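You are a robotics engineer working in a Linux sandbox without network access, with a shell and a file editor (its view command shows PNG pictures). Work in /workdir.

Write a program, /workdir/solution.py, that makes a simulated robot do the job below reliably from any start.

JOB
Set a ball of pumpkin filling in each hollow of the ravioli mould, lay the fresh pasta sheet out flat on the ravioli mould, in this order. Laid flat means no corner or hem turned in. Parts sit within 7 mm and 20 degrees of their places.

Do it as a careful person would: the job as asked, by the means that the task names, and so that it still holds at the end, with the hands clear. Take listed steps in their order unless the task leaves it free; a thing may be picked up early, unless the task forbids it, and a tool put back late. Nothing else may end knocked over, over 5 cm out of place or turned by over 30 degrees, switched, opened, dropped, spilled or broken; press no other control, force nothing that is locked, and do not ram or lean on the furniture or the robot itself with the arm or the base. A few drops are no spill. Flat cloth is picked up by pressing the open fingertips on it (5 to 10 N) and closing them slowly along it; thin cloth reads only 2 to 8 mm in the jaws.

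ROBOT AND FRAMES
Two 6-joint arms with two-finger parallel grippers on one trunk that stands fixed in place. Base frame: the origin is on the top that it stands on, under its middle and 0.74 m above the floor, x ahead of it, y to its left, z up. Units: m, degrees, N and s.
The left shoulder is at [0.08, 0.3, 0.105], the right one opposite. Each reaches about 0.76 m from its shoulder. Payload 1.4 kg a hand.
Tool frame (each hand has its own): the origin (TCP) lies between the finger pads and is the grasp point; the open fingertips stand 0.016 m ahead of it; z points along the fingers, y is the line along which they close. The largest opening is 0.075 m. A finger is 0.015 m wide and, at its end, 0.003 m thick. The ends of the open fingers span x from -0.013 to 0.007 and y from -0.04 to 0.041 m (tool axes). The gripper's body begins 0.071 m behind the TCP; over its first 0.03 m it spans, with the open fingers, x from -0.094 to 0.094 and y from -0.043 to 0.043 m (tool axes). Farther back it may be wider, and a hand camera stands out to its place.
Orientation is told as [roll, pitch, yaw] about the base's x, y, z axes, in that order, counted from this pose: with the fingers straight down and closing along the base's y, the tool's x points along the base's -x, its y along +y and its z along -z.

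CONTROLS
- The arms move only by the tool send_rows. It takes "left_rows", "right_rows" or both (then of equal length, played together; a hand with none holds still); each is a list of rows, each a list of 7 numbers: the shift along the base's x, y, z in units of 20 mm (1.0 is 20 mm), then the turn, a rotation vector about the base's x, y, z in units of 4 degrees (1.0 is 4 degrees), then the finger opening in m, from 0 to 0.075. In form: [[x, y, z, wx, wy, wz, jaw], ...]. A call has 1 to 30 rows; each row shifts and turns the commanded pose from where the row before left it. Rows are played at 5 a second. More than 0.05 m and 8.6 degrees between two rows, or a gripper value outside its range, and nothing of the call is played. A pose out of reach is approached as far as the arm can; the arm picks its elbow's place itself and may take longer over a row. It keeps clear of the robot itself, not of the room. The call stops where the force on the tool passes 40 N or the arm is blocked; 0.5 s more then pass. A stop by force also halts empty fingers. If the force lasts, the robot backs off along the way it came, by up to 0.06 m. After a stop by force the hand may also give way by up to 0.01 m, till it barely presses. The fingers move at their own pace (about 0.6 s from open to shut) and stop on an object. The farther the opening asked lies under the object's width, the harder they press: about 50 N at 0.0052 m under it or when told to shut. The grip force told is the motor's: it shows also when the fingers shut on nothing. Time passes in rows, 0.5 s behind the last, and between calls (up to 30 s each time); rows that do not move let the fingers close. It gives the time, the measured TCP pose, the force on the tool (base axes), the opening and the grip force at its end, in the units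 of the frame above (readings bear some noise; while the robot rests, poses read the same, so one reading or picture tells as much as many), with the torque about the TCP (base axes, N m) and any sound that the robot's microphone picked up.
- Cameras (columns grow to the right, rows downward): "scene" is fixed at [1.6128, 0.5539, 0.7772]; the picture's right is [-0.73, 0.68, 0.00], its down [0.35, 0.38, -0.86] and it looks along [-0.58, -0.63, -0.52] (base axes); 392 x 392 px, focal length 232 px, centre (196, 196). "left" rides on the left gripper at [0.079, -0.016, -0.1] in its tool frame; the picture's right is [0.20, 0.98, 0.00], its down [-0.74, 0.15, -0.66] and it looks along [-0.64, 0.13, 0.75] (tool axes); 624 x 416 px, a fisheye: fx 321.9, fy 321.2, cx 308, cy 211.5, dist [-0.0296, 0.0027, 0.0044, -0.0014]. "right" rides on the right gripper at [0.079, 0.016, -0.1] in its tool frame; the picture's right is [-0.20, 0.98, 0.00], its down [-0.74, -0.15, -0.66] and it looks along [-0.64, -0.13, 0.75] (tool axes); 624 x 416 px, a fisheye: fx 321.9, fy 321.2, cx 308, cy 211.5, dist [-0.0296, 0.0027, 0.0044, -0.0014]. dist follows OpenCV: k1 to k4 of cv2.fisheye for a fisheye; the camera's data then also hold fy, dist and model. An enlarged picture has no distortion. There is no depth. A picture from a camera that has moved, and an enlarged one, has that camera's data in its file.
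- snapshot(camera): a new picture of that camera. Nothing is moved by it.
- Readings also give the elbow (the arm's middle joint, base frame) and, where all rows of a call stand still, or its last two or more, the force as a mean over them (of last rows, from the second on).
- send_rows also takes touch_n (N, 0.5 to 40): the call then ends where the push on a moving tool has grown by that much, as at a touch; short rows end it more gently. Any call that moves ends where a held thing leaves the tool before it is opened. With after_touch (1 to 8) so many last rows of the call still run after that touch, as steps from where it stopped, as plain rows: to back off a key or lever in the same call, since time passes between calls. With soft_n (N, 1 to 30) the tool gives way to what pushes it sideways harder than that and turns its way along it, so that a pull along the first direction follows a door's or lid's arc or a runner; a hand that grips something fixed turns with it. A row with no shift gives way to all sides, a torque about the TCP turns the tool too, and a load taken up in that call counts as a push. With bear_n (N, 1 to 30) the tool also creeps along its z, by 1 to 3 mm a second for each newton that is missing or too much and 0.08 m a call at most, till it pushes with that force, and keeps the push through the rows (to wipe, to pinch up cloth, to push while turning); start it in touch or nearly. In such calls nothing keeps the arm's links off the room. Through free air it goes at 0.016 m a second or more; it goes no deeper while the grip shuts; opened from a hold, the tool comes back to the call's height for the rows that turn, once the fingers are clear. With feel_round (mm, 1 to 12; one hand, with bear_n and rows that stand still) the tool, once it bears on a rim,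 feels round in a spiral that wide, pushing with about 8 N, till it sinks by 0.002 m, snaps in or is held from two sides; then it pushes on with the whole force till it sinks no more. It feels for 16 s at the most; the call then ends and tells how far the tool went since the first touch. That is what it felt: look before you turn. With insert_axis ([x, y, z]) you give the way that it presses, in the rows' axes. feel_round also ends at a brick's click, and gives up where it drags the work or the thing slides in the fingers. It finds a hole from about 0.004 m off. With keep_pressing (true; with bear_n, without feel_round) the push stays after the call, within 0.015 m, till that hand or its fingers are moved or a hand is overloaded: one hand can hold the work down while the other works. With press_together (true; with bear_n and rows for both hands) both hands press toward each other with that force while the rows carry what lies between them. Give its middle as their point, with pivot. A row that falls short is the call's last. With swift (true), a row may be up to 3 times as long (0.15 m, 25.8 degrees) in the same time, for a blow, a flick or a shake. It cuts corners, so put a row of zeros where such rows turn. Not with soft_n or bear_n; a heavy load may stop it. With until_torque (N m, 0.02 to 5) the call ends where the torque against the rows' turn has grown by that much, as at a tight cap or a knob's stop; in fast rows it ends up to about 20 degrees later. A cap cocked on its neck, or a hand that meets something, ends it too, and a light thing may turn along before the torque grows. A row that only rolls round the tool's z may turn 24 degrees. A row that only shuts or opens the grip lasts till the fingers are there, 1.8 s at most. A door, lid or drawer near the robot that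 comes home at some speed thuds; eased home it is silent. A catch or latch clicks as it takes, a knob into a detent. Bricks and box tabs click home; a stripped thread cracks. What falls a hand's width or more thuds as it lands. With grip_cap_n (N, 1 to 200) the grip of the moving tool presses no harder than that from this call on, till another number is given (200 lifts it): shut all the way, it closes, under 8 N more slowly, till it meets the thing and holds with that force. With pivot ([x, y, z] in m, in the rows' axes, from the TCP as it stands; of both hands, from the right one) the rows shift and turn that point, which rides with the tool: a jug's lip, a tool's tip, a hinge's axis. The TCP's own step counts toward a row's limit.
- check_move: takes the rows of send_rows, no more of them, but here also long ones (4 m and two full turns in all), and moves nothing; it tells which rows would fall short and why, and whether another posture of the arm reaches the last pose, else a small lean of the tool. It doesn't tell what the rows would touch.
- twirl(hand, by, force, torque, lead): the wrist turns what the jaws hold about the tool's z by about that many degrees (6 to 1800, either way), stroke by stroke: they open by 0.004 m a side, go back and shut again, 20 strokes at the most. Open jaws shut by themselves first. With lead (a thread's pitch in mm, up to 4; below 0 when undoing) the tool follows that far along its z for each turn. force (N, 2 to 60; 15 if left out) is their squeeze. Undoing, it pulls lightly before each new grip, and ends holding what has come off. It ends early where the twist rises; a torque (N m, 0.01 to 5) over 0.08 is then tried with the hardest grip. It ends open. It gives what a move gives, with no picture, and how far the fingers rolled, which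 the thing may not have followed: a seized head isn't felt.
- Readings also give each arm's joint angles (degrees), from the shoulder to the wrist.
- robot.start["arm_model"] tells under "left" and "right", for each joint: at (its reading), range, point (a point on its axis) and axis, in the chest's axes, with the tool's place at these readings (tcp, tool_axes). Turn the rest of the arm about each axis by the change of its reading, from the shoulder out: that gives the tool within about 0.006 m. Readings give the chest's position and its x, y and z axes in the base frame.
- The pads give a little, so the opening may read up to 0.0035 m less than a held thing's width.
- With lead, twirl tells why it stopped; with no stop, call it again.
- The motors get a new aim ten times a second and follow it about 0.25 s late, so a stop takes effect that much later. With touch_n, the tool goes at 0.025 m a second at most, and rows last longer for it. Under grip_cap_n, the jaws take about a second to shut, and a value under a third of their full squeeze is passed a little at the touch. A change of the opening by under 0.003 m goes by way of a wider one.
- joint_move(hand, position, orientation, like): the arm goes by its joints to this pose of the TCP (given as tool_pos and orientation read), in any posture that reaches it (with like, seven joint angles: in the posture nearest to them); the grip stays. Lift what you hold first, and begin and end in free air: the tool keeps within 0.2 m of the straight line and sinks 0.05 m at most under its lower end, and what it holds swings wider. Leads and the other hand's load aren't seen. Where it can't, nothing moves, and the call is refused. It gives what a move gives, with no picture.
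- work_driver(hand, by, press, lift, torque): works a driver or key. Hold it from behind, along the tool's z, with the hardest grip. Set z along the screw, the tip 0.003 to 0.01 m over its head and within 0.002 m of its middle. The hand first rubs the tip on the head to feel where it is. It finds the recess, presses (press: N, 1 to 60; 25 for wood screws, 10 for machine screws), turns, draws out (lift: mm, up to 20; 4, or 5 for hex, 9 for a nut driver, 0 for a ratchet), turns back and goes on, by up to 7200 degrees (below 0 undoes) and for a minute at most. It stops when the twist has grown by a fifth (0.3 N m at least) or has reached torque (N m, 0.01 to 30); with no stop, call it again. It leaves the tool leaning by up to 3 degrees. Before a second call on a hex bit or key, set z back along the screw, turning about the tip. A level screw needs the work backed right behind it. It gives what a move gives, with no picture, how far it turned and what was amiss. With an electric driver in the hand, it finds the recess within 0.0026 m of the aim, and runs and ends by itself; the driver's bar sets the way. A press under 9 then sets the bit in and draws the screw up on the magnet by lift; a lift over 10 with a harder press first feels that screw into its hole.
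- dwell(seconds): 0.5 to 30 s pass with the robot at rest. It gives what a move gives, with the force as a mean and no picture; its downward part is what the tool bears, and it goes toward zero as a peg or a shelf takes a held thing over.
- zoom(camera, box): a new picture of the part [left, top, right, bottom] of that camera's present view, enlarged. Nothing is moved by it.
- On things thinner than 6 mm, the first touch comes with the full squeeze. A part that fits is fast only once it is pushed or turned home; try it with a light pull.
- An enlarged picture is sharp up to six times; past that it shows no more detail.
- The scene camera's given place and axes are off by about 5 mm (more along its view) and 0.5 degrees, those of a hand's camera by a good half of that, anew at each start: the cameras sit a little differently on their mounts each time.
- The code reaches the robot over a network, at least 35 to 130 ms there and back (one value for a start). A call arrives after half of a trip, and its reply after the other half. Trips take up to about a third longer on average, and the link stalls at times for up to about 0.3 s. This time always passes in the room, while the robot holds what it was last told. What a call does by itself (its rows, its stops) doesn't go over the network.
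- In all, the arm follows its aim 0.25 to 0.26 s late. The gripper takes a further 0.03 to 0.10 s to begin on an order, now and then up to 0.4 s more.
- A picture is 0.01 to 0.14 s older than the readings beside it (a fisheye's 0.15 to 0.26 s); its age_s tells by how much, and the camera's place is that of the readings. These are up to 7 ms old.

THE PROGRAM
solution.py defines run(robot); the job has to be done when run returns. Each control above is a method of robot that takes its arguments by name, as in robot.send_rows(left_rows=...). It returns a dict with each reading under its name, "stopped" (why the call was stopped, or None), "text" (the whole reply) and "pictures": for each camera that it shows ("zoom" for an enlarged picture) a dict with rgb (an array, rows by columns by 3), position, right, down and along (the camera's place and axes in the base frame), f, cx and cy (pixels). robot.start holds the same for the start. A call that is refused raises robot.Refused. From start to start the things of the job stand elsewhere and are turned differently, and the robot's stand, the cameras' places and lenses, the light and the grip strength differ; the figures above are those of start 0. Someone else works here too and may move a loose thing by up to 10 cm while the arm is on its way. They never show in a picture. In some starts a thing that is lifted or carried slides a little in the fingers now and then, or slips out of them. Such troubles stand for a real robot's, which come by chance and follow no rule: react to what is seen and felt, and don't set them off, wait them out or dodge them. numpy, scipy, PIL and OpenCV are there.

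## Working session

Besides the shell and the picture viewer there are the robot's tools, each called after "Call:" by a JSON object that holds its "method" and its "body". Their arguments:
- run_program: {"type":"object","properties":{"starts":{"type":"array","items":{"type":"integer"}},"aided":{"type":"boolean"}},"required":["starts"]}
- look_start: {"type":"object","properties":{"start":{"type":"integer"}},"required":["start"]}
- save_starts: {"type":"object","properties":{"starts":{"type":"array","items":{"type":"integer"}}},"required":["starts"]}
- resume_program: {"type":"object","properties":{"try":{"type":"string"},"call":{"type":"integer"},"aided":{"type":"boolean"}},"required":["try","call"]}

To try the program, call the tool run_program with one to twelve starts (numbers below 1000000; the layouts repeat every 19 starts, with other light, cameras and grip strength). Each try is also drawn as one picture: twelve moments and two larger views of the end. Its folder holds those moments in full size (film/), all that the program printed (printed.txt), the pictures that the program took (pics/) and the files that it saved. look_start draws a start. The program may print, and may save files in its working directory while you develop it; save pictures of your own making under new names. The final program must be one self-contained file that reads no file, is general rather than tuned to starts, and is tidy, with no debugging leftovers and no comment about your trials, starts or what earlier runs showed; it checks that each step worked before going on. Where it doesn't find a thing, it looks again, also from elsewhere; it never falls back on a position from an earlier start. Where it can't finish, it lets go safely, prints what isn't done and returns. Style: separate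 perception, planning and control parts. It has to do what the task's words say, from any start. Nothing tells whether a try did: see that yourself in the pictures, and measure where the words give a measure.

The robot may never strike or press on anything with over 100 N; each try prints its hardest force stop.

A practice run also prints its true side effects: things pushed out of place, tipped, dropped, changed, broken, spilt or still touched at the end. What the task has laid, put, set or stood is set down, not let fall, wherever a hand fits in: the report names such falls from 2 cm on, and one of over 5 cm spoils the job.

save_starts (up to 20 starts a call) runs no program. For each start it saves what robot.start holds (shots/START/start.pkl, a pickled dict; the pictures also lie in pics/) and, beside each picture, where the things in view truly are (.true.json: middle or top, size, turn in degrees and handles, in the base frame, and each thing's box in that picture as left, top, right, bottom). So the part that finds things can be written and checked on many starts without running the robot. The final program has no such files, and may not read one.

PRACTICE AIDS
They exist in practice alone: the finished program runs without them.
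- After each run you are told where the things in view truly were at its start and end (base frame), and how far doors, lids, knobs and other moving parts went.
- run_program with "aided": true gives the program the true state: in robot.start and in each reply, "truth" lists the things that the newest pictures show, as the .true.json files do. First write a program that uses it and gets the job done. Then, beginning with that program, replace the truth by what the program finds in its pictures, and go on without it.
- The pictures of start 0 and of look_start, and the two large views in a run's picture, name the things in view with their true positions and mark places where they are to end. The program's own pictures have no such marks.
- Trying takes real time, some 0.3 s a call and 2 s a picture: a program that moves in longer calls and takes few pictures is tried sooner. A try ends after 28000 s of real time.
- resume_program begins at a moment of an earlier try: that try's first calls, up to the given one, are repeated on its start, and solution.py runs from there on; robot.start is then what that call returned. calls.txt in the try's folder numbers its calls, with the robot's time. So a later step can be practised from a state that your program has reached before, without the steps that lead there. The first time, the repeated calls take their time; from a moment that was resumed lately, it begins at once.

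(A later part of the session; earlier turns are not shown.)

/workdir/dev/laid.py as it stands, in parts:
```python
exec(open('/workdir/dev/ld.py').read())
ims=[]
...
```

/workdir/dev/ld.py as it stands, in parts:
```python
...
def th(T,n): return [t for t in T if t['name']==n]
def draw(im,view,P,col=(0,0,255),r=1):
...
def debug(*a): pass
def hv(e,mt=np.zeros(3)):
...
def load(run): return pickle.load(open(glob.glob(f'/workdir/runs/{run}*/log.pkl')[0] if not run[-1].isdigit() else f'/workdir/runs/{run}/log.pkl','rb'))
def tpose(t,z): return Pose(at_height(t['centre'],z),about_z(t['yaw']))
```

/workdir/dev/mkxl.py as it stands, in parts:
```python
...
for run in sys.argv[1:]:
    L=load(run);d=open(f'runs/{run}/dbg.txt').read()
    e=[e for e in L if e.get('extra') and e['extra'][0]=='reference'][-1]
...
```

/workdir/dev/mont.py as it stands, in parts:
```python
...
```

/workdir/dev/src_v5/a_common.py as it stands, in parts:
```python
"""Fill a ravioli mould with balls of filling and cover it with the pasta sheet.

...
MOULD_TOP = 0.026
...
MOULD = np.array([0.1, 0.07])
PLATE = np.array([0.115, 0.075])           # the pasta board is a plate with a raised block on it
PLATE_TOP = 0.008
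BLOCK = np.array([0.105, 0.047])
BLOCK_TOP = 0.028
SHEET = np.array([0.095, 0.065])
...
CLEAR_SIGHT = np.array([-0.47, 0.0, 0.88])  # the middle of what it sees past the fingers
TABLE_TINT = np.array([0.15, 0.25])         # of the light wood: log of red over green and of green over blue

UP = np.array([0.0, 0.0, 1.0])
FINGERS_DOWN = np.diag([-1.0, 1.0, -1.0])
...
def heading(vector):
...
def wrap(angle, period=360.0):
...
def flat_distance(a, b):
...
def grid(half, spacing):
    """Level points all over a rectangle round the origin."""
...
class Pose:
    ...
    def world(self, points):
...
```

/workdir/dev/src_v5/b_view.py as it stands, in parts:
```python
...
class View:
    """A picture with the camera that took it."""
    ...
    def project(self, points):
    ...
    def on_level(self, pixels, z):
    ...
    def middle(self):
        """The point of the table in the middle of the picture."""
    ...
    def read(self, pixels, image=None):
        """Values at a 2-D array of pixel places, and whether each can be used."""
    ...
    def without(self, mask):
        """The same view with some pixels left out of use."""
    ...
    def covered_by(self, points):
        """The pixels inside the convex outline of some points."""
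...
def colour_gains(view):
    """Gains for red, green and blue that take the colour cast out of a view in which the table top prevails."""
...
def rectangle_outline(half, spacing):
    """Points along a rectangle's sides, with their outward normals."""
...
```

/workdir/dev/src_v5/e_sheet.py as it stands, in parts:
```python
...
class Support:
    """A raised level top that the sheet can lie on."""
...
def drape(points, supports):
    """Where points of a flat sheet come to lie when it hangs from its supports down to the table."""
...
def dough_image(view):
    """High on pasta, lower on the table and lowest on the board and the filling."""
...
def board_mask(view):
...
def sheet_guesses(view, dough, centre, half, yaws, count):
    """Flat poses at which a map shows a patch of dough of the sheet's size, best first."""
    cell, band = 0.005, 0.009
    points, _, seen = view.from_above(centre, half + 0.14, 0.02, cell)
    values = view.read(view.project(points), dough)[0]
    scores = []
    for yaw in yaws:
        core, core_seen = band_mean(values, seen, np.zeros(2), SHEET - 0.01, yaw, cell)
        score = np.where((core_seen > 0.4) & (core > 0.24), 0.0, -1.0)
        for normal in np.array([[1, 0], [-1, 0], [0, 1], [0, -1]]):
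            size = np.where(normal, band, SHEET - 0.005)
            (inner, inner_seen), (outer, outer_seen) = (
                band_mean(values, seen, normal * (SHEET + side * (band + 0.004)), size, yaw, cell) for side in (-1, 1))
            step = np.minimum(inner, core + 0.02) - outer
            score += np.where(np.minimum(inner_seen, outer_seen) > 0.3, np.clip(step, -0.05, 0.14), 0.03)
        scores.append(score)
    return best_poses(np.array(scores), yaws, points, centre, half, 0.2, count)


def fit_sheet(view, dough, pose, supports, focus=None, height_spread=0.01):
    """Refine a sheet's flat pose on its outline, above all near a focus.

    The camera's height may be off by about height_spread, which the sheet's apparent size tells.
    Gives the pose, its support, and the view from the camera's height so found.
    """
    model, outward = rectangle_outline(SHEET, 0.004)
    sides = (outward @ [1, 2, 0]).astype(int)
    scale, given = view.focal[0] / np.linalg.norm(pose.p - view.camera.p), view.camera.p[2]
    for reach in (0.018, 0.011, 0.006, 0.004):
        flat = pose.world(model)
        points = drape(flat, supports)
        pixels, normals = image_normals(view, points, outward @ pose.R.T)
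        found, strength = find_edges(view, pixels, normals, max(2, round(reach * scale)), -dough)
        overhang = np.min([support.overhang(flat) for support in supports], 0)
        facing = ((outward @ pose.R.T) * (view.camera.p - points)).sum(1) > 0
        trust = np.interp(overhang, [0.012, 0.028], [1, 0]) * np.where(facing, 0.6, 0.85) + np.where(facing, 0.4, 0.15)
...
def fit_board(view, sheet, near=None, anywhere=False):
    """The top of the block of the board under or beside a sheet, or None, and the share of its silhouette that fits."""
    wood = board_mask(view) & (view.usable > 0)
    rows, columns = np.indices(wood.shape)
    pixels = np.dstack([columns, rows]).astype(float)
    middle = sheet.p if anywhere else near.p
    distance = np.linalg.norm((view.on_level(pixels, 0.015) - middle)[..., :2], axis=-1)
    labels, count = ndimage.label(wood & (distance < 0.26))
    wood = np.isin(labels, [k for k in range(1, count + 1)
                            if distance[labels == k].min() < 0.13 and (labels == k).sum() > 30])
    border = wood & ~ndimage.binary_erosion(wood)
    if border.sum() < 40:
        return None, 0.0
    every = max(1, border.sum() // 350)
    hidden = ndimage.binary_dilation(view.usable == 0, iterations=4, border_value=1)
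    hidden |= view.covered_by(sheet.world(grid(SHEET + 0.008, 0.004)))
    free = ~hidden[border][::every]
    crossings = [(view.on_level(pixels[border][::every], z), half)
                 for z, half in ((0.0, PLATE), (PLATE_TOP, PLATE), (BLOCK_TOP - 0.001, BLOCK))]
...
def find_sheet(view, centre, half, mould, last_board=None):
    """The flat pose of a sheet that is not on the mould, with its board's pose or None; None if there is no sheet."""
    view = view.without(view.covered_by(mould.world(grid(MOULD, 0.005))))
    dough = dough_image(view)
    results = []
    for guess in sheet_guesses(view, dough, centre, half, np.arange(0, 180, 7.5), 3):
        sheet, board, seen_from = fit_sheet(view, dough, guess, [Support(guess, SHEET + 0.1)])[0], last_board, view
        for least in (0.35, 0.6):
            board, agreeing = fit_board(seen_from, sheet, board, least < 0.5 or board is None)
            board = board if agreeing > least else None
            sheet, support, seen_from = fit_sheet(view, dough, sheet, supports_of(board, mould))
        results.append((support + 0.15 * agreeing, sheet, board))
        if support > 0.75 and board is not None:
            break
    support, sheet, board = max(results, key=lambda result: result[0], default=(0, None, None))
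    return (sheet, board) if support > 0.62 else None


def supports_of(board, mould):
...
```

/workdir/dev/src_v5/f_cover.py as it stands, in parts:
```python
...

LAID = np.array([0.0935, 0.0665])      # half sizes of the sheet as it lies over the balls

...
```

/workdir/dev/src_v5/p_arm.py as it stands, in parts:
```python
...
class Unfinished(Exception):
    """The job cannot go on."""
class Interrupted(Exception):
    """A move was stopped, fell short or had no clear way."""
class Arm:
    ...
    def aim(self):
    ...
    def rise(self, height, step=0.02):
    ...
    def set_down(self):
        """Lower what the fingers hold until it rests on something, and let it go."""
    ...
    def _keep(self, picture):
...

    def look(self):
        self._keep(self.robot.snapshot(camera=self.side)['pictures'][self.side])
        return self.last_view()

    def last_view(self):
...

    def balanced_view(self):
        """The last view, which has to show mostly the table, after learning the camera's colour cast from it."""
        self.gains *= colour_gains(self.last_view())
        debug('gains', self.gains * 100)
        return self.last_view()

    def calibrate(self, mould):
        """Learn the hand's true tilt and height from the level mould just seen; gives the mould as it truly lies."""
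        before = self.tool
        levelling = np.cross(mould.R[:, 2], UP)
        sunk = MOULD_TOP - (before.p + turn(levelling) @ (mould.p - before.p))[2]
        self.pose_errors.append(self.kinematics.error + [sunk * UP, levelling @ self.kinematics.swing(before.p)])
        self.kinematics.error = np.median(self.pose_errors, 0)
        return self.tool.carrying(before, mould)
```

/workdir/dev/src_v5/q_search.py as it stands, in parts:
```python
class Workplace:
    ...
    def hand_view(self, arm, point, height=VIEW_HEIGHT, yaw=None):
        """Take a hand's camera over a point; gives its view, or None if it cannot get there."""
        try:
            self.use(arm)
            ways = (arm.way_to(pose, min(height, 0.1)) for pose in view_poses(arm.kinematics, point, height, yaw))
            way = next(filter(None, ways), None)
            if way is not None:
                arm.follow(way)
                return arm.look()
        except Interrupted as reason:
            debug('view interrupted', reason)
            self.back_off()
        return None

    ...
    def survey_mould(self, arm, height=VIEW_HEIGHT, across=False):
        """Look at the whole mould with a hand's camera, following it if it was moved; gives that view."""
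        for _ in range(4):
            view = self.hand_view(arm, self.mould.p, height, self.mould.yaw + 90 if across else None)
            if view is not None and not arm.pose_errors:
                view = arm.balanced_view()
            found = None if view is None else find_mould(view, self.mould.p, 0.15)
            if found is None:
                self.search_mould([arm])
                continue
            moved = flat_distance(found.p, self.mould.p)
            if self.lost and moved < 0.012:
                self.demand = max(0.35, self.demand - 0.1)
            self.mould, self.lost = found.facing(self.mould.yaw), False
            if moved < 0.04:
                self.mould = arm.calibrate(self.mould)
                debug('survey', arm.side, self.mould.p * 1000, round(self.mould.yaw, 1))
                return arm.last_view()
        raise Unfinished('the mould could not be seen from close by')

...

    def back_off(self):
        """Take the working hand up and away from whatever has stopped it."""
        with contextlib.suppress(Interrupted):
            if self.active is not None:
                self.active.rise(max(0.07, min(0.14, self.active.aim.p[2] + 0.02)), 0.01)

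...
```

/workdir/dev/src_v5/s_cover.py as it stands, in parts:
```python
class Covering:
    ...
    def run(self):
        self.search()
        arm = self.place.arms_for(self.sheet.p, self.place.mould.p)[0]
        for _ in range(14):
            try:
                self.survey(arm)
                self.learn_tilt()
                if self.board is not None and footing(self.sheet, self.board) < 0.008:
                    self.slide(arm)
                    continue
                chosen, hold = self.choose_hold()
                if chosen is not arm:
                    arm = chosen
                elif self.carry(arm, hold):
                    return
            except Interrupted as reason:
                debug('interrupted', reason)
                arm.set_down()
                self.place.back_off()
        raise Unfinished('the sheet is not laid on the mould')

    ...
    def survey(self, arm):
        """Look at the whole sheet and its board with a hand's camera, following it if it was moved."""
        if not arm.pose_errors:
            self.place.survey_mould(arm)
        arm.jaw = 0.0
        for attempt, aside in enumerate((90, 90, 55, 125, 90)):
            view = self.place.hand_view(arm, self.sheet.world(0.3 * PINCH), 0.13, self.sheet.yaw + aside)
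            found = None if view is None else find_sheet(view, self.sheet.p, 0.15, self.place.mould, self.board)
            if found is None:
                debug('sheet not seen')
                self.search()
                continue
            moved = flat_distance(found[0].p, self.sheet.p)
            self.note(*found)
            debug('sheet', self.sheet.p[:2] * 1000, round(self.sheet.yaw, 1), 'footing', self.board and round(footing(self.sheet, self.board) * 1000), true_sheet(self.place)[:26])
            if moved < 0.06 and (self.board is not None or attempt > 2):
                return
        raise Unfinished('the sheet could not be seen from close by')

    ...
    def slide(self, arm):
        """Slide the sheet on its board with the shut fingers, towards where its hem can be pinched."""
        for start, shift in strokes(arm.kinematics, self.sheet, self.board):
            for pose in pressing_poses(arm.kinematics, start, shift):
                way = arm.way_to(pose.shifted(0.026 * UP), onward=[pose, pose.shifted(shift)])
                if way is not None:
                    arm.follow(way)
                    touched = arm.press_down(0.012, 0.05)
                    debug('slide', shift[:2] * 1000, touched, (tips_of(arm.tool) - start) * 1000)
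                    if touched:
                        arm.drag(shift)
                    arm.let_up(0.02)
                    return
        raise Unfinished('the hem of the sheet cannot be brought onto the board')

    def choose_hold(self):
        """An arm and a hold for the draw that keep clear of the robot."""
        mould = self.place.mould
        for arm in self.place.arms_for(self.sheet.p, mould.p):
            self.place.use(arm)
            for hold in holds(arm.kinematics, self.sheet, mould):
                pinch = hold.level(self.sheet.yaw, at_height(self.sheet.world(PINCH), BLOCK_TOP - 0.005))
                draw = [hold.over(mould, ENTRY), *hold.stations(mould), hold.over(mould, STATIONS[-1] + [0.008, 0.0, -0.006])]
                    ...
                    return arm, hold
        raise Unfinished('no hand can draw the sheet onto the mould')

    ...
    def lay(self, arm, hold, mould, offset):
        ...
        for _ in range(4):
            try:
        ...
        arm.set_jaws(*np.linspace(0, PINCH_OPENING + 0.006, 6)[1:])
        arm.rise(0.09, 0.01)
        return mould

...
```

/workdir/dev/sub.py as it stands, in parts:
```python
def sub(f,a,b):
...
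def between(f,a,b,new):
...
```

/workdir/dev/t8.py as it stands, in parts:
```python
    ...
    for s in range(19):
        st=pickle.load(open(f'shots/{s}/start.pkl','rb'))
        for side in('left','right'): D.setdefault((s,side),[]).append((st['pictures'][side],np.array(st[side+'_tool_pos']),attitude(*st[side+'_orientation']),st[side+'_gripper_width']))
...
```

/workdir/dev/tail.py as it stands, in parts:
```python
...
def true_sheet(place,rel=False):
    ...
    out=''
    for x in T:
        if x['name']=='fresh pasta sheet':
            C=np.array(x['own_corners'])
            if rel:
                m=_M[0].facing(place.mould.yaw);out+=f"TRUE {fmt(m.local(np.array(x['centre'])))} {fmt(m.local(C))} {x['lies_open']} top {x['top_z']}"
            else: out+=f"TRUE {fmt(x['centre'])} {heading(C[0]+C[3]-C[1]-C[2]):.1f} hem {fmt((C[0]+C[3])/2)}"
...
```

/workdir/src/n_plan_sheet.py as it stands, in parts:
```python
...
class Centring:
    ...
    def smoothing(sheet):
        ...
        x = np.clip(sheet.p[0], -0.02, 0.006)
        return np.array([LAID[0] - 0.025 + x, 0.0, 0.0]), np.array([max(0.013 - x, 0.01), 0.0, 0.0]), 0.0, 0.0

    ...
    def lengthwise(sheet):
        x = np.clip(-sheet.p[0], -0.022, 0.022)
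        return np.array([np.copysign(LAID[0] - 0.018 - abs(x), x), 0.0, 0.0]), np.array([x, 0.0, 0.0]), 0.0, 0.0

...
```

```bash
cd /workdir && cp -r src dev/src_v6 && cat dev/sub.py && python3 - <<'E'
exec(open('dev/sub.py').read())
sub('src/a_common.py',"""TABLE_TINT = np.array([0.15, 0.25])         # of the light wood: log of red over green and of green over blue
""","""TABLE_TINT = np.array([0.15, 0.25])         # of the light wood: log of red over green and of green over blue
PASTA_TINT = 0.295                          # the least log of green over blue on pasta
""")
sub('src/e_sheet.py',"(core > 0.24)","(core > PASTA_TINT - 0.02)")
sub('src/e_sheet.py',"""        results.append((support + 0.15 * agreeing, sheet, board))
""","""        core, seen = view.read(seen_from.project(sheet.world(grid(SHEET - 0.012, 0.005)))[None], dough)
        if seen.mean() < 0.3 or np.percentile(core[seen], 60) < PASTA_TINT:
            continue
        results.append((support + 0.15 * agreeing, sheet, board))
""")
sub('src/f_cover.py',"LAID = np.array([0.0935, 0.0665])","LAID = np.array([0.0955, 0.0665])")
sub('src/n_plan_sheet.py',"LAID[0] - 0.025 + x","LAID[0] - 0.028 + x")
sub('src/n_plan_sheet.py',"LAID[0] - 0.018 - abs(x)","LAID[0] - 0.02 - abs(x)")
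sub('src/q_search.py',"""                return arm.look()
""","""                return arm.look(balance=not arm.pose_errors)
""")
sub('src/q_search.py',"""            if view is not None and not arm.pose_errors:
                view = arm.balanced_view()
""","")
sub('src/p_arm.py',"""    def look(self):
        self._keep(self.robot.snapshot(camera=self.side)['pictures'][self.side])
        return self.last_view()
""","""    def look(self, balance=False):
        \"\"\"A new view; if it shows mostly the table, the camera's colour balance can be learnt from it.\"\"\"
        self._keep(self.robot.snapshot(camera=self.side)['pictures'][self.side])
        if balance:
            self.gains = self.gains * colour_gains(self.last_view())
            debug('gains', self.gains * 100)
        return self.last_view()
""")
between('src/p_arm.py',"    def balanced_view(self):","    def calibrate(self, mould):","")
sub('src/s_cover.py',"raise Unfinished('the hem of the sheet cannot be brought onto the board')","raise Interrupted('the hem of the sheet cannot be brought onto the board')")
sub('src/s_cover.py',"raise Unfinished('no hand can draw the sheet onto the mould')","raise Interrupted('no hand can draw the sheet onto the mould')")
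sub('src/s_cover.py',"""                debug('interrupted', reason)
                arm.set_down()
""","""                debug('interrupted', reason)
                self.board = None
                arm.set_down()
""")
sub('src/s_cover.py',"""        arm.rise(0.09, 0.01)
        return mould""","""        self.place.back_off(0.09)
        return mould""")
sub('src/q_search.py',"""    def back_off(self):
        \"\"\"Take the working hand up and away from whatever has stopped it.\"\"\"
        with contextlib.suppress(Interrupted):
            if self.active is not None:
                self.active.rise(max(0.07, min(0.14, self.active.aim.p[2] + 0.02)), 0.01)""","""    def back_off(self, least=0.07):
        \"\"\"Take the working hand up and away from whatever it touches.\"\"\"
        with contextlib.suppress(Interrupted):
            if self.active is not None:
                self.active.rise(np.clip(self.active.aim.p[2] + 0.02, least, 0.14), 0.01)""")
E
grep -n -A6 "def last_view" src/p_arm.py
cat > /tmp/t6.py <<'E'
exec(open('dev/ld.py').read())
import multiprocessing as mp
def one(s):
    st=pickle.load(open(f'shots/{s}/start.pkl','rb'))
    return s
def job(a):
    d,tag=a
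    L=load(d[5:]);e=[e for e in L if e['tag']==tag][0]
    st=int(d.split('start')[1]);T=e['truth']
    m=[x for x in L if x.get('truth') and th(x['truth'],'ravioli mould') and 'centre' in th(x['truth'],'ravioli mould')[0]]
    i=L.index(e) if False else [x['tag'] for x in L].index(tag)
    m=[x for x in L[:i+1] if x.get('truth') and th(x['truth'],'ravioli mould') and 'centre' in th(x['truth'],'ravioli mould')[0]][-1]
    mould=tpose(th(m['truth'],'ravioli mould')[0],MOULD_TOP)
    sh=th(T,'fresh pasta sheet')
    v=hv(e)
    if e['cam']=='scene':
        v=View(e['pic'],colour_gains(View(e['pic'])));r=find_sheet(v,v.middle(),0.3,mould)
    else: r=find_sheet(v,v.middle(),0.3,mould)
    return d[-2:],tag,e['cam'],None if r is None else (r[0].p[:2]*1000).round().tolist(),(np.array(sh[0]['centre'][:2])*1000).round().tolist() if sh else None
jobs=[]
for d in sorted(glob.glob('runs/053*')):
    txt=open(d+'/dbg.txt').read().split('\n')
    cs=[int(l[1:].split()[0]) for l in txt if '] sheet [' in l]
    L=load(d[5:])
    first=cs[0]
    for e in L:
        c=int(e['tag'].split()[0][1:])
        if (e['cam']=='scene' and first-15<c<first+10) or c in cs[:2]: jobs.append((d,e['tag']))
with mp.Pool(8) as p:
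    for r in p.map(job,jobs): print(*r)
E
nproc; python3 /tmp/t6.py
```

```text
def sub(f,a,b):
    f='/workdir/src/'+f if '/' not in f else f
    s=open(f).read();assert s.count(a)==1,(f,s.count(a),a);open(f,'w').write(s.replace(a,b))
def between(f,a,b,new):
    f='/workdir/src/'+f if '/' not in f else f
    s=open(f).read();i=s.index(a);j=s.index(b,i) if b else len(s);open(f,'w').write(s[:i]+new+s[j:])
169:    def last_view(self):
170-        return hand_view(self._picture, self._read, self.tool, self.opening, self.mount, self.gains)
171-
172-    def calibrate(self, mould):
173-        """Learn the hand's true tilt and height from the level mould just seen; gives the mould as it truly lies."""
174-        before = self.tool
175-        levelling = np.cross(mould.R[:, 2], UP)
2
58 c184 185s scene [146.0, -74.0] [131.0, -76.0]
58 c187 193s left [124.0, -89.0] [131.0, -76.0]
58 c204 220s left [162.0, -102.0] [175.0, -89.0]
62 c181 182s scene None [598.0, 286.0]
62 c182 182s scene None [598.0, 286.0]
62 c183 182s scene None [598.0, 286.0]
62 c184 182s scene None [598.0, 286.0]
62 c185 182s scene None [598.0, 286.0]
62 c186 182s scene None [598.0, 286.0]
62 c193 207s left [597.0, 286.0] [598.0, 286.0]
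62 c212 235s left [606.0, 286.0] [606.0, 284.0]
63 c190 192s scene [621.0, 288.0] [598.0, 287.0]
63 c193 199s left [598.0, 287.0] [598.0, 287.0]
63 c215 232s left [633.0, 320.0] [632.0, 322.0]
67 c147 153s scene [596.0, 298.0] [597.0, 287.0]
67 c150 159s left [601.0, 285.0] [597.0, 287.0]
67 c169 192s left [604.0, 308.0] [600.0, 310.0]
68 c154 164s scene [608.0, 297.0] [596.0, 288.0]
68 c157 171s left [600.0, 290.0] [596.0, 288.0]
68 c177 204s left [631.0, 307.0] [629.0, 304.0]
69 c170 164s scene [590.0, 288.0] [597.0, 287.0]
69 c173 170s left [606.0, 292.0] [597.0, 287.0]
69 c189 193s left [582.0, 338.0] [587.0, 333.0]
70 c137 149s scene [612.0, 288.0] [598.0, 286.0]
70 c140 156s left [598.0, 288.0] [598.0, 286.0]
71 c217 191s scene None [131.0, -75.0]
71 c218 191s scene None [131.0, -75.0]
71 c227 219s right None [131.0, -75.0]
72 c187 179s scene [588.0, 287.0] [597.0, 287.0]
72 c190 186s left [600.0, 281.0] [597.0, 287.0]
72 c208 215s left [635.0, 309.0] [628.0, 317.0]
73 c199 205s scene [625.0, 281.0] [597.0, 287.0]
73 c208 226s left [598.0, 284.0] [597.0, 287.0]
73 c225 256s left [615.0, 282.0] [613.0, 285.0]
74 c199 172s scene [588.0, 287.0] [597.0, 287.0]
74 c200 172s scene None [597.0, 287.0]
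74 c201 172s scene None [597.0, 287.0]
74 c202 172s scene None [597.0, 287.0]
74 c203 172s scene None [597.0, 287.0]
74 c204 172s scene None [597.0, 287.0]
74 c213 203s left [601.0, 290.0] [597.0, 287.0]
74 c230 226s left [581.0, 318.0] [581.0, 315.0]
75 c212 162s scene [605.0, 278.0] [598.0, 286.0]
75 c215 168s left None [598.0, 286.0]
75 c218 174s left [602.0, 288.0] [598.0, 286.0]
```

```bash
cd /workdir && grep -E "sheet |not seen" runs/053_start75/dbg.txt runs/053_start62/dbg.txt runs/053_start74/dbg.txt | cut -c1-170; cat > /tmp/t4.py <<'E'
exec(open('dev/ld.py').read())
ims=[]
def go(run,c,centre=None,half=0.15):
    L=load(run);i=[k for k,e in enumerate(L) if e['tag'].startswith(f'c{c} ')][0];e=L[i]
    m=[x for x in L[:i+1] if x.get('truth') and th(x['truth'],'ravioli mould') and 'centre' in th(x['truth'],'ravioli mould')[0]][-1]
    mould=tpose(th(m['truth'],'ravioli mould')[0],MOULD_TOP)
    view=hv(e)
    if e['cam']=='scene': view=View(e['pic'],colour_gains(View(e['pic'])));half=0.3
    if centre is None: centre=view.middle()
    view = view.without(view.covered_by(mould.world(grid(MOULD, 0.005))));dough=dough_image(view)
    im=np.clip(view.rgb,0,255).astype(np.uint8).copy()
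    for guess in sheet_guesses(view, dough, np.array(centre), half, np.arange(0, 180, 7.5), 3):
        sheet, board, seen_from = fit_sheet(view, dough, guess, [Support(guess, SHEET + 0.1)])[0], None, view
        for least in (0.35, 0.6):
            board, agreeing = fit_board(seen_from, sheet, board, least < 0.5 or board is None)
            board = board if agreeing > least else None
            sheet, support, seen_from = fit_sheet(view, dough, sheet, supports_of(board, mould))
        v,s=view.read(seen_from.project(sheet.world(grid(SHEET-0.012,0.005)))[None],dough)
        draw(im,seen_from,drape(sheet.world(rectangle_outline(SHEET,0.01)[0]),supports_of(board,mould)))
        print(run,c,guess.p*1000,round(guess.yaw),sheet.p*1000,round(sheet.yaw),'support %.2f agree %.2f core %.2f seen %.2f'%(support,agreeing,np.percentile(v[s],60),s.mean()),(seen_from.camera.p-view.camera.p)*1000)
    ims.append(cv2.resize(im,(int(im.shape[1]*400/im.shape[0]),400)))
go('053_start75',215);go('053_start62',181);go('053_start71',217)
cv2.imwrite('pics/m.png',np.hstack(ims)[...,::-1])
E
python3 /tmp/t4.py
```

```text
runs/053_start75/dbg.txt:[215 168s] sheet [606.3 293.1] -139.7 footing None TRUE [598,286,26] -133.8 h
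runs/053_start75/dbg.txt:[218 174s] sheet [601.6 288.1] -136.1 footing -2 TRUE [598,286,26] -133.8 h
runs/053_start75/dbg.txt:[230 196s] sheet [626. 296.] -146.5 footing 5 TRUE [622,298,26] -140.6 h
runs/053_start75/dbg.txt:[243 219s] sheet [633.6 294.2] -142.6 footing 18 TRUE [629,293,26] -136.8 h
runs/053_start62/dbg.txt:[193 207s] sheet [596.6 286.2] -138.9 footing 5 TRUE [598,286,26] -132.8 h
runs/053_start62/dbg.txt:[212 235s] sheet [605.9 286. ] -132.4 footing 9 TRUE [606,284,26] -127.6 h
runs/053_start74/dbg.txt:[213 203s] sheet [601.1 290.6] -132.0 footing -25 TRUE [597,287,23] -135.2 h
runs/053_start74/dbg.txt:[230 226s] sheet [581.2 318.1] -151.0 footing 32 TRUE [581,315,27] -152.0 h
053_start75 215 [613.3 282.8  20. ] 45 [612.5 280.6  20. ] 41 support 0.43 agree 0.56 core 0.40 seen 0.91 [ 0.   0.  -0.7]
053_start75 215 [638.3 287.8  20. ] 60 [612.5 280.6  20. ] 41 support 0.42 agree 0.56 core 0.40 seen 0.91 [ 0.   0.  -0.8]
053_start75 215 [598.3 302.8  20. ] 23 [612.5 280.6  20. ] 41 support 0.42 agree 0.56 core 0.40 seen 0.91 [ 0.   0.  -0.7]
053_start62 181 [583.3 303.7  20. ] 45 [638.7 333.   20. ] 45 support 0.47 agree 0.85 core 0.38 seen 1.00 [  0.    0.  -29.9]
053_start62 181 [603.3 318.7  20. ] 45 [667.5 343.2  20. ] 31 support 0.00 agree 0.62 core 0.36 seen 0.92 [ 0.   0.  -1.9]
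053_start62 181 [628.3 313.7  20. ] 142 [633.9 309.3  20. ] 135 support 0.42 agree 0.92 core 0.38 seen 1.00 [ 0.   0.  -0.3]
```

View /workdir/pics/m.png

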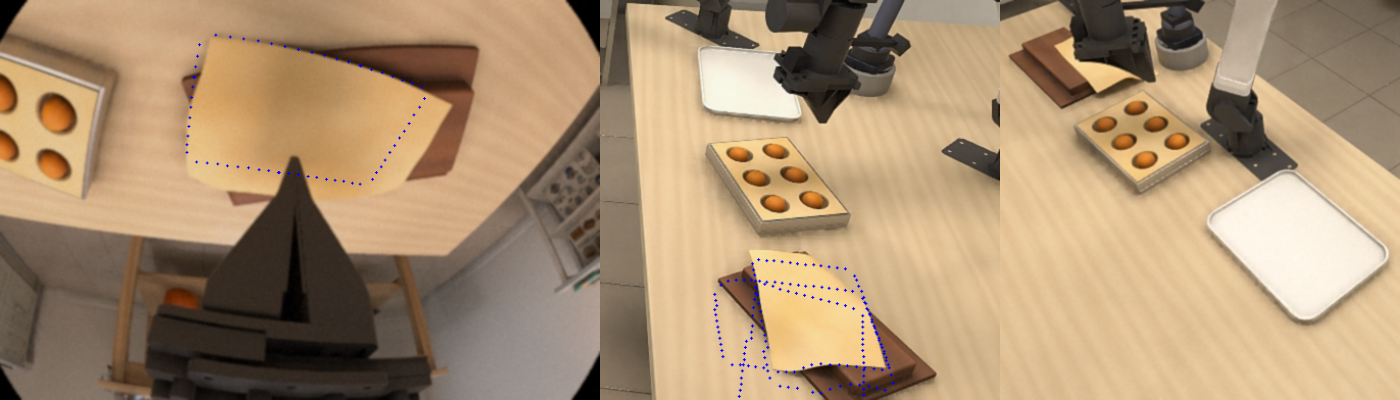

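```bash
cd /workdir && cat > /tmp/t7.py <<'E'
exec(open('dev/ld.py').read())
ims=[]
def box(b):
    return np.vstack([b.world(rectangle_outline(PLATE,0.012)[0]+[0,0,PLATE_TOP-BLOCK_TOP]),b.world(rectangle_outline(BLOCK,0.012)[0])])
def go(run,c,centre=None,half=0.15):
    L=load(run);i=[k for k,e in enumerate(L) if e['tag'].startswith(f'c{c} ')][0];e=L[i]
    m=[x for x in L[:i+1] if x.get('truth') and th(x['truth'],'ravioli mould') and 'centre' in th(x['truth'],'ravioli mould')[0]][-1]
    mould=tpose(th(m['truth'],'ravioli mould')[0],MOULD_TOP)
    view=hv(e)
    if e['cam']=='scene': view=View(e['pic'],colour_gains(View(e['pic'])));half=0.3
    if centre is None: centre=view.middle()
    view = view.without(view.covered_by(mould.world(grid(MOULD, 0.005))));dough=dough_image(view)
    im=np.clip(view.rgb,0,255).astype(np.uint8).copy()
    w=board_mask(view)&(view.usable>0);im[w&~ndimage.binary_erosion(w)]=(0,255,0)
    tb=tpose(th(e['truth'],'pasta board')[0],BLOCK_TOP)
    for guess in sheet_guesses(view, dough, np.array(centre), half, np.arange(0, 180, 7.5), 1):
        sheet, s0, seen_from = fit_sheet(view, dough, guess, [Support(guess, SHEET + 0.1)]);board=None
        print('first',sheet.p*1000,round(sheet.yaw),round(s0,2),(seen_from.camera.p-view.camera.p)*1000,'true board',tb.p*1000,round(tb.yaw));seen_from=view
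        draw(im,view,sheet.world(rectangle_outline(SHEET,0.01)[0]),(255,255,255))
        for least in (0.35, 0.6):
            board, agreeing = fit_board(seen_from, sheet, board, least < 0.5 or board is None)
            print('  board',board.p*1000,round(board.yaw),round(agreeing,2))
            if least<.5: draw(im,seen_from,box(board),(255,0,0))
            board = board if agreeing > least else None
            sheet, support, seen_from = fit_sheet(view, dough, sheet, supports_of(board, mould))
            print('  sheet',sheet.p*1000,round(sheet.yaw),round(support,2),(seen_from.camera.p-view.camera.p)*1000)
    ims.append(cv2.resize(im,(int(im.shape[1]*520/im.shape[0]),520)))
go('053_start75',215);go('053_start73',202);go('053_start62',181);go('053_start74',200)
a,b=np.hstack(ims[:2]),np.hstack(ims[2:]);b=np.pad(b,((0,0),(0,a.shape[1]-b.shape[1]),(0,0)))
cv2.imwrite('pics/m.png',np.vstack([a,b])[...,::-1])
E
python3 /tmp/t7.py
```

```text
first [601.2 286.9  20. ] 42 0.74 [  0.    0.  -17.5] true board [619. 306.  28.] 68
  board [615.8 283.8  28. ] 60 0.55
  sheet [602.2 285.3  20. ] 44 0.82 [ 0.   0.  -9.6]
  board [610.7 278.4  28. ] 61 0.56
  sheet [612.5 280.6  20. ] 41 0.43 [ 0.   0.  -0.7]
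first [598.5 286.3  20. ] 41 0.69 [  0.    0.  -12.5] true board [607. 298.  28.] 29
  board [612.4 294.2  28. ] 24 0.7
  sheet [598.9 285.9  20. ] 41 0.73 [ 0.   0.  -4.8]
  board [607.1 292.4  28. ] 24 0.56
  sheet [608.8 279.9  20. ] 41 0.51 [ 0.   0.  -0.5]
first [638.5 323.3  20. ] 44 0.61 [  0.    0.  -50.4] true board [595. 302.  28.] 75
  board [589.8 320.7  28. ] 74 0.7
  sheet [623.6 329.   20. ] 46 0.44 [  0.    0.  -11.9]
  board [600.9 322.7  28. ] 73 0.85
  sheet [638.7 333.   20. ] 45 0.47 [  0.    0.  -29.9]
first [302.   -4.8  20. ] 135 0.25 [ 0.   0.  -0.2] true board [558. 304.  28.] 14Traceback (most recent call last):
  File "/tmp/t7.py", line 28, in <module>
    go('053_start75',215);go('053_start73',202);go('053_start62',181);go('053_start74',200)
                                                                      ~~^^^^^^^^^^^^^^^^^^^
  File "/tmp/t7.py", line 22, in go
    print('  board',board.p*1000,round(board.yaw),round(agreeing,2))
                    ^^^^^^^
AttributeError: 'NoneType' object has no attribute 'p'
```

View /workdir/pics/m.png

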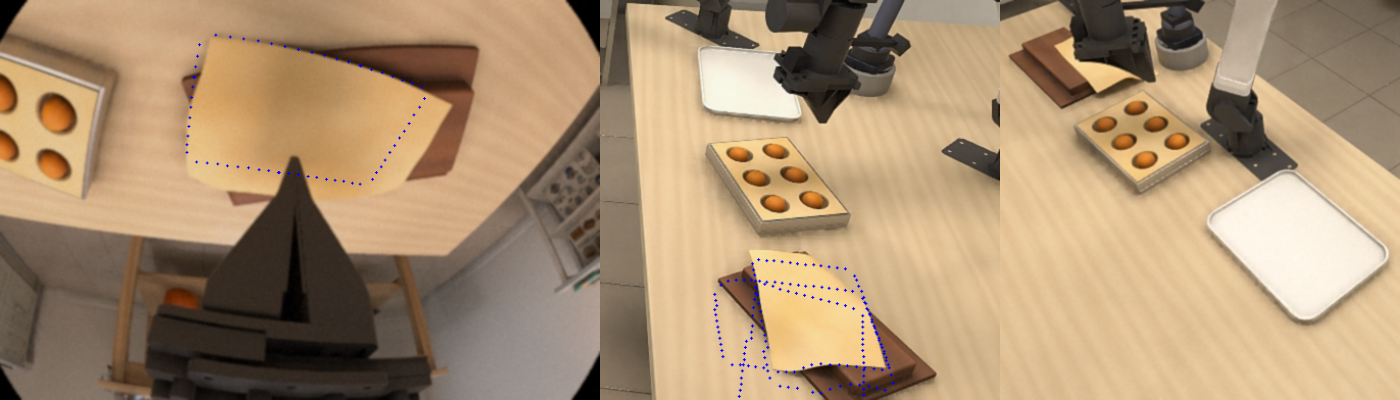

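```bash
cd /workdir && sed -i "s/;go('053_start74',200)/;go('053_start74',199)/" /tmp/t7.py && python3 /tmp/t7.py | tail -5
```

```text
first [688.5 308.9  20. ] 46 0.7 [  0.    0.  -90.6] true board [558. 304.  28.] 14
  board [687.3 296.3  28. ] 103 0.56
  sheet [688.5 308.9  20. ] 46 0.0 [0. 0. 0.]
  board [687.3 296.3  28. ] 103 0.56
  sheet [688.5 308.9  20. ] 46 0.0 [0. 0. 0.]
```

View /workdir/pics/m.png

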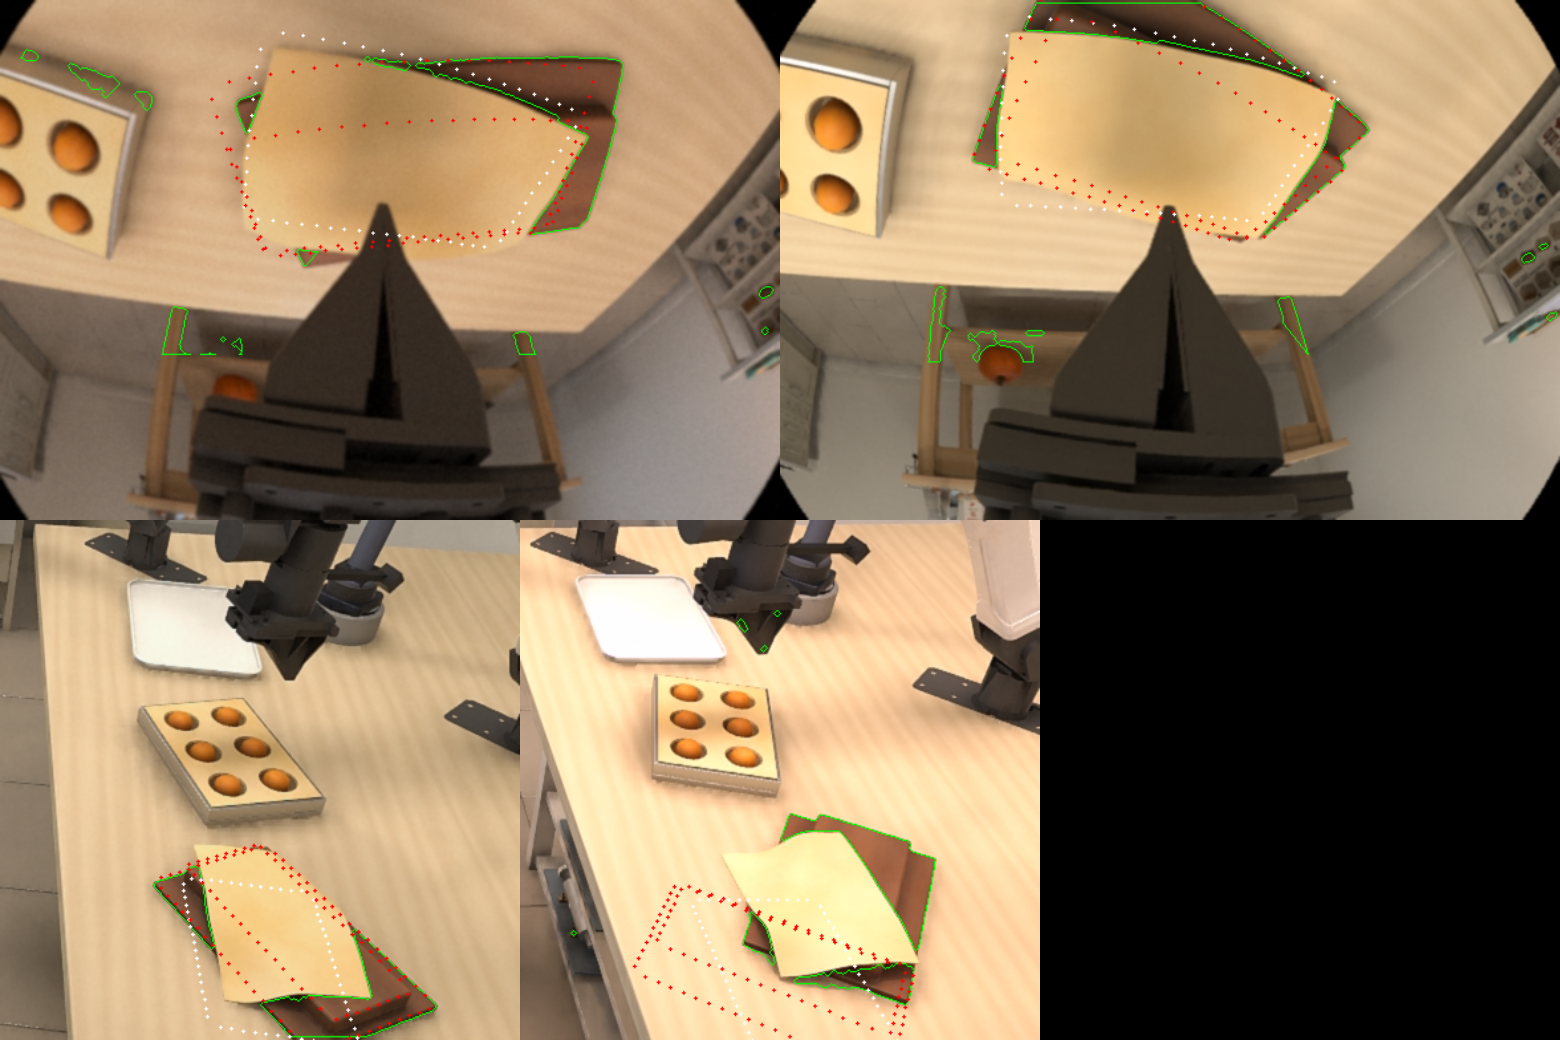

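```bash
cd /workdir && cat > /tmp/t8.py <<'E'
exec(open('dev/ld.py').read())
import multiprocessing as mp
def job(a):
    d,tags=a;L=load(d[5:]);out=[]
    for tag in tags:
        i=[x['tag'] for x in L].index(tag);e=L[i];T=e['truth']
        m=[x for x in L[:i+1] if x.get('truth') and th(x['truth'],'ravioli mould') and 'centre' in th(x['truth'],'ravioli mould')[0]][-1]
        mould=tpose(th(m['truth'],'ravioli mould')[0],MOULD_TOP)
        sh=th(T,'fresh pasta sheet');b=th(T,'pasta board')
        if not sh or not b or sh[0]['lies_open']<0.9: continue
        c=np.array(sh[0]['centre']);C=np.array(sh[0]['own_corners']);yaw=heading(C[0]+C[3]-C[1]-C[2])
        if e['cam']=='scene':
            v=View(e['pic'],colour_gains(View(e['pic'])))
            px=v.project(c)
            if px.min()<40 or px.max()>v.rgb.shape[0]-40: continue
            r=find_sheet(v,v.middle(),0.3,mould)
        else:
            v=hv(e)
            if 'gains' not in e: v=hv(dict(e,gains=colour_gains(v)))
            r=find_sheet(v,c+[0.01,-0.01,0],0.15,mould)
        row=[np.nan]*4
        if r is not None:
            row[:2]=flat_distance(r[0].p,c)*1000,abs(wrap(r[0].yaw-yaw,180))
            if r[1] is not None: row[2:]=flat_distance(r[1].p-r[0].p,np.array(b[0]['centre'])-c)*1000,abs(wrap(r[1].yaw-r[0].yaw-b[0]['yaw']+yaw,180))
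        out.append((d[5:],tag,e['cam']=='scene',row))
    return out
jobs=[]
for d in sorted(glob.glob('runs/0[345]*')):
    try: txt=open(d+'/dbg.txt').read().split('\n');L=load(d[5:])
    except Exception: continue
    cs=[int(l[1:].split()[0]) for l in txt if '] sheet [' in l or 'sheet not seen' in l]
    if not cs or not any(e.get('truth') for e in L): continue
    tags=[e['tag'] for e in L for c in [int(e['tag'].split()[0][1:])] if e.get('truth') and ((e['cam']=='scene' and cs[0]-15<c<cs[0]) or c in cs[:3])]
    jobs.append((d,tags))
with mp.Pool(2) as p: R=sum(p.map(job,jobs),[])
for sc in (True,False):
    A=np.array([r[3] for r in R if r[2]==sc]);print('scene' if sc else 'hand',len(A),'none',np.isnan(A).sum(0)[[0,2]],'median',np.nanmedian(A,0),'p90',np.nanpercentile(A,90,0),'max',np.nanmax(A,0))
    for r in R:
        if r[2]==sc and (np.isnan(r[3]).any() or r[3][0]>(35 if sc else 20) or not sc and (r[3][2]>15 or r[3][3]>8)): print('   ',r[0],r[1],np.array(r[3]))
E
time python3 /tmp/t8.py
python3 - <<'E'
exec(open('dev/sub.py').read())
sub('src/e_sheet.py',"""    middle = sheet.p if anywhere else near.p
    distance = np.linalg.norm((view.on_level(pixels, 0.015) - middle)[..., :2], axis=-1)
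    labels, count = ndimage.label(wood & (distance < 0.26))
    wood = np.isin(labels, [k for k in range(1, count + 1)
                            if distance[labels == k].min() < 0.13 and (labels == k).sum() > 30])
""","""    labels, _ = ndimage.label(wood & (np.linalg.norm((view.on_level(pixels, 0.015) - sheet.p)[..., :2], axis=-1) < 0.26))
    beside = np.unique(labels[view.covered_by(sheet.world(grid(SHEET + 0.016, 0.004)))])
    wood = np.isin(labels, [label for label in beside if label and (labels == label).sum() > 30])
""")
sub('src/e_sheet.py',"""    scale, given = view.focal[0]""","""    height_spread = height_spread if view.fisheye else 0.0003
    scale, given = view.focal[0]""")
sub('src/e_sheet.py',"The camera's height may be off","A hand camera's height may be off")
E
time python3 /tmp/t8.py
```

```text
scene 46 none [14 15] median [11.4  0.6  4.3  1.3] p90 [29.2  1.5  9.3  2. ] max [35.7  2.8 16.   3.5]
    030_start4 c168 160s [25.   1.5  nan  nan]
    030_start4 c170 160s [nan nan nan nan]
    030_start4 c172 160s [nan nan nan nan]
    035_start12 c176 164s [nan nan nan nan]
    035_start12 c178 164s [nan nan nan nan]
    035_start12 c180 164s [nan nan nan nan]
    035_start14 c392 316s [nan nan nan nan]
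    035_start14 c393 316s [nan nan nan nan]
    049_start44 c8 261s [35.7  2.8  7.8  2. ]
    052_start44 c8 262s [35.5  2.8  7.6  2. ]
    053_start62 c181 182s [nan nan nan nan]
    053_start62 c183 182s [nan nan nan nan]
    053_start62 c185 182s [nan nan nan nan]
    053_start71 c217 191s [nan nan nan nan]
    053_start71 c218 191s [nan nan nan nan]
    053_start74 c201 172s [nan nan nan nan]
    053_start74 c203 172s [nan nan nan nan]
hand 64 none [2 2] median [4.2 3.6 3.9 1.4] p90 [10.6  6.   5.5  2.8] max [27.1  8.9 29.   4.8]
    030_start2 c167 173s [27.1  1.3 28.4  0.8]
    053_start71 c227 219s [nan nan nan nan]
    053_start73 c202 211s [nan nan nan nan]
    053_start75 c215 168s [ 4.   2.1 29.   2.9]
scene 46 none [5 5] median [10.3  1.   2.6  1.3] p90 [20.   2.4  5.4  1.8] max [22.5  2.8  8.8  3.4]
    035_start12 c178 164s [nan nan nan nan]
    035_start14 c392 316s [nan nan nan nan]
    035_start14 c393 316s [nan nan nan nan]
    053_start71 c217 191s [nan nan nan nan]
    053_start71 c218 191s [nan nan nan nan]
hand 64 none [2 2] median [4.2 3.6 3.9 1.4] p90 [10.6  6.   5.5  2.7] max [27.1  8.9 28.4  4.8]
    030_start2 c167 173s [27.1  1.3 28.4  0.8]
    053_start71 c227 219s [nan nan nan nan]
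    053_start73 c202 211s [nan nan nan nan]
real	1m50.607s
user	3m13.666s
sys	0m6.685s

real	1m28.727s
user	2m35.979s
sys	0m4.676s
```

```bash
cd /workdir && sed -i "s/^go('053_start75',215).*/go('053_start73',202,[0.6,0.287,0]);go('030_start2',167,[0.6,0.287,0]);go('035_start12',178);go('035_start14',392)/" /tmp/t7.py && sed -i "s/print('  board',board.p/board=board or tb;print('  board',board.p/" /tmp/t7.py && python3 /tmp/t7.py
```

```text
first [598.4 286.3  20. ] 41 0.69 [  0.    0.  -12.6] true board [607. 298.  28.] 29
  board [612.4 294.2  28. ] 24 0.7
  sheet [598.9 285.9  20. ] 41 0.73 [ 0.   0.  -4.8]
  board [607.1 292.4  28. ] 24 0.56
  sheet [608.8 280.   20. ] 41 0.51 [ 0.   0.  -0.5]
first [593.5 290.3  20. ] 36 0.54 [ 0.   0.  -2.3] true board [587. 313.  28.] 37
  board [592.9 312.4  28. ] 38 0.85
  sheet [602.1 287.8  20. ] 46 0.88 [ 0.  0. -4.]
  board [588.3 311.1  28. ] 37 0.85
  sheet [602.  287.7  20. ] 46 0.9 [ 0.   0.  -4.1]
```

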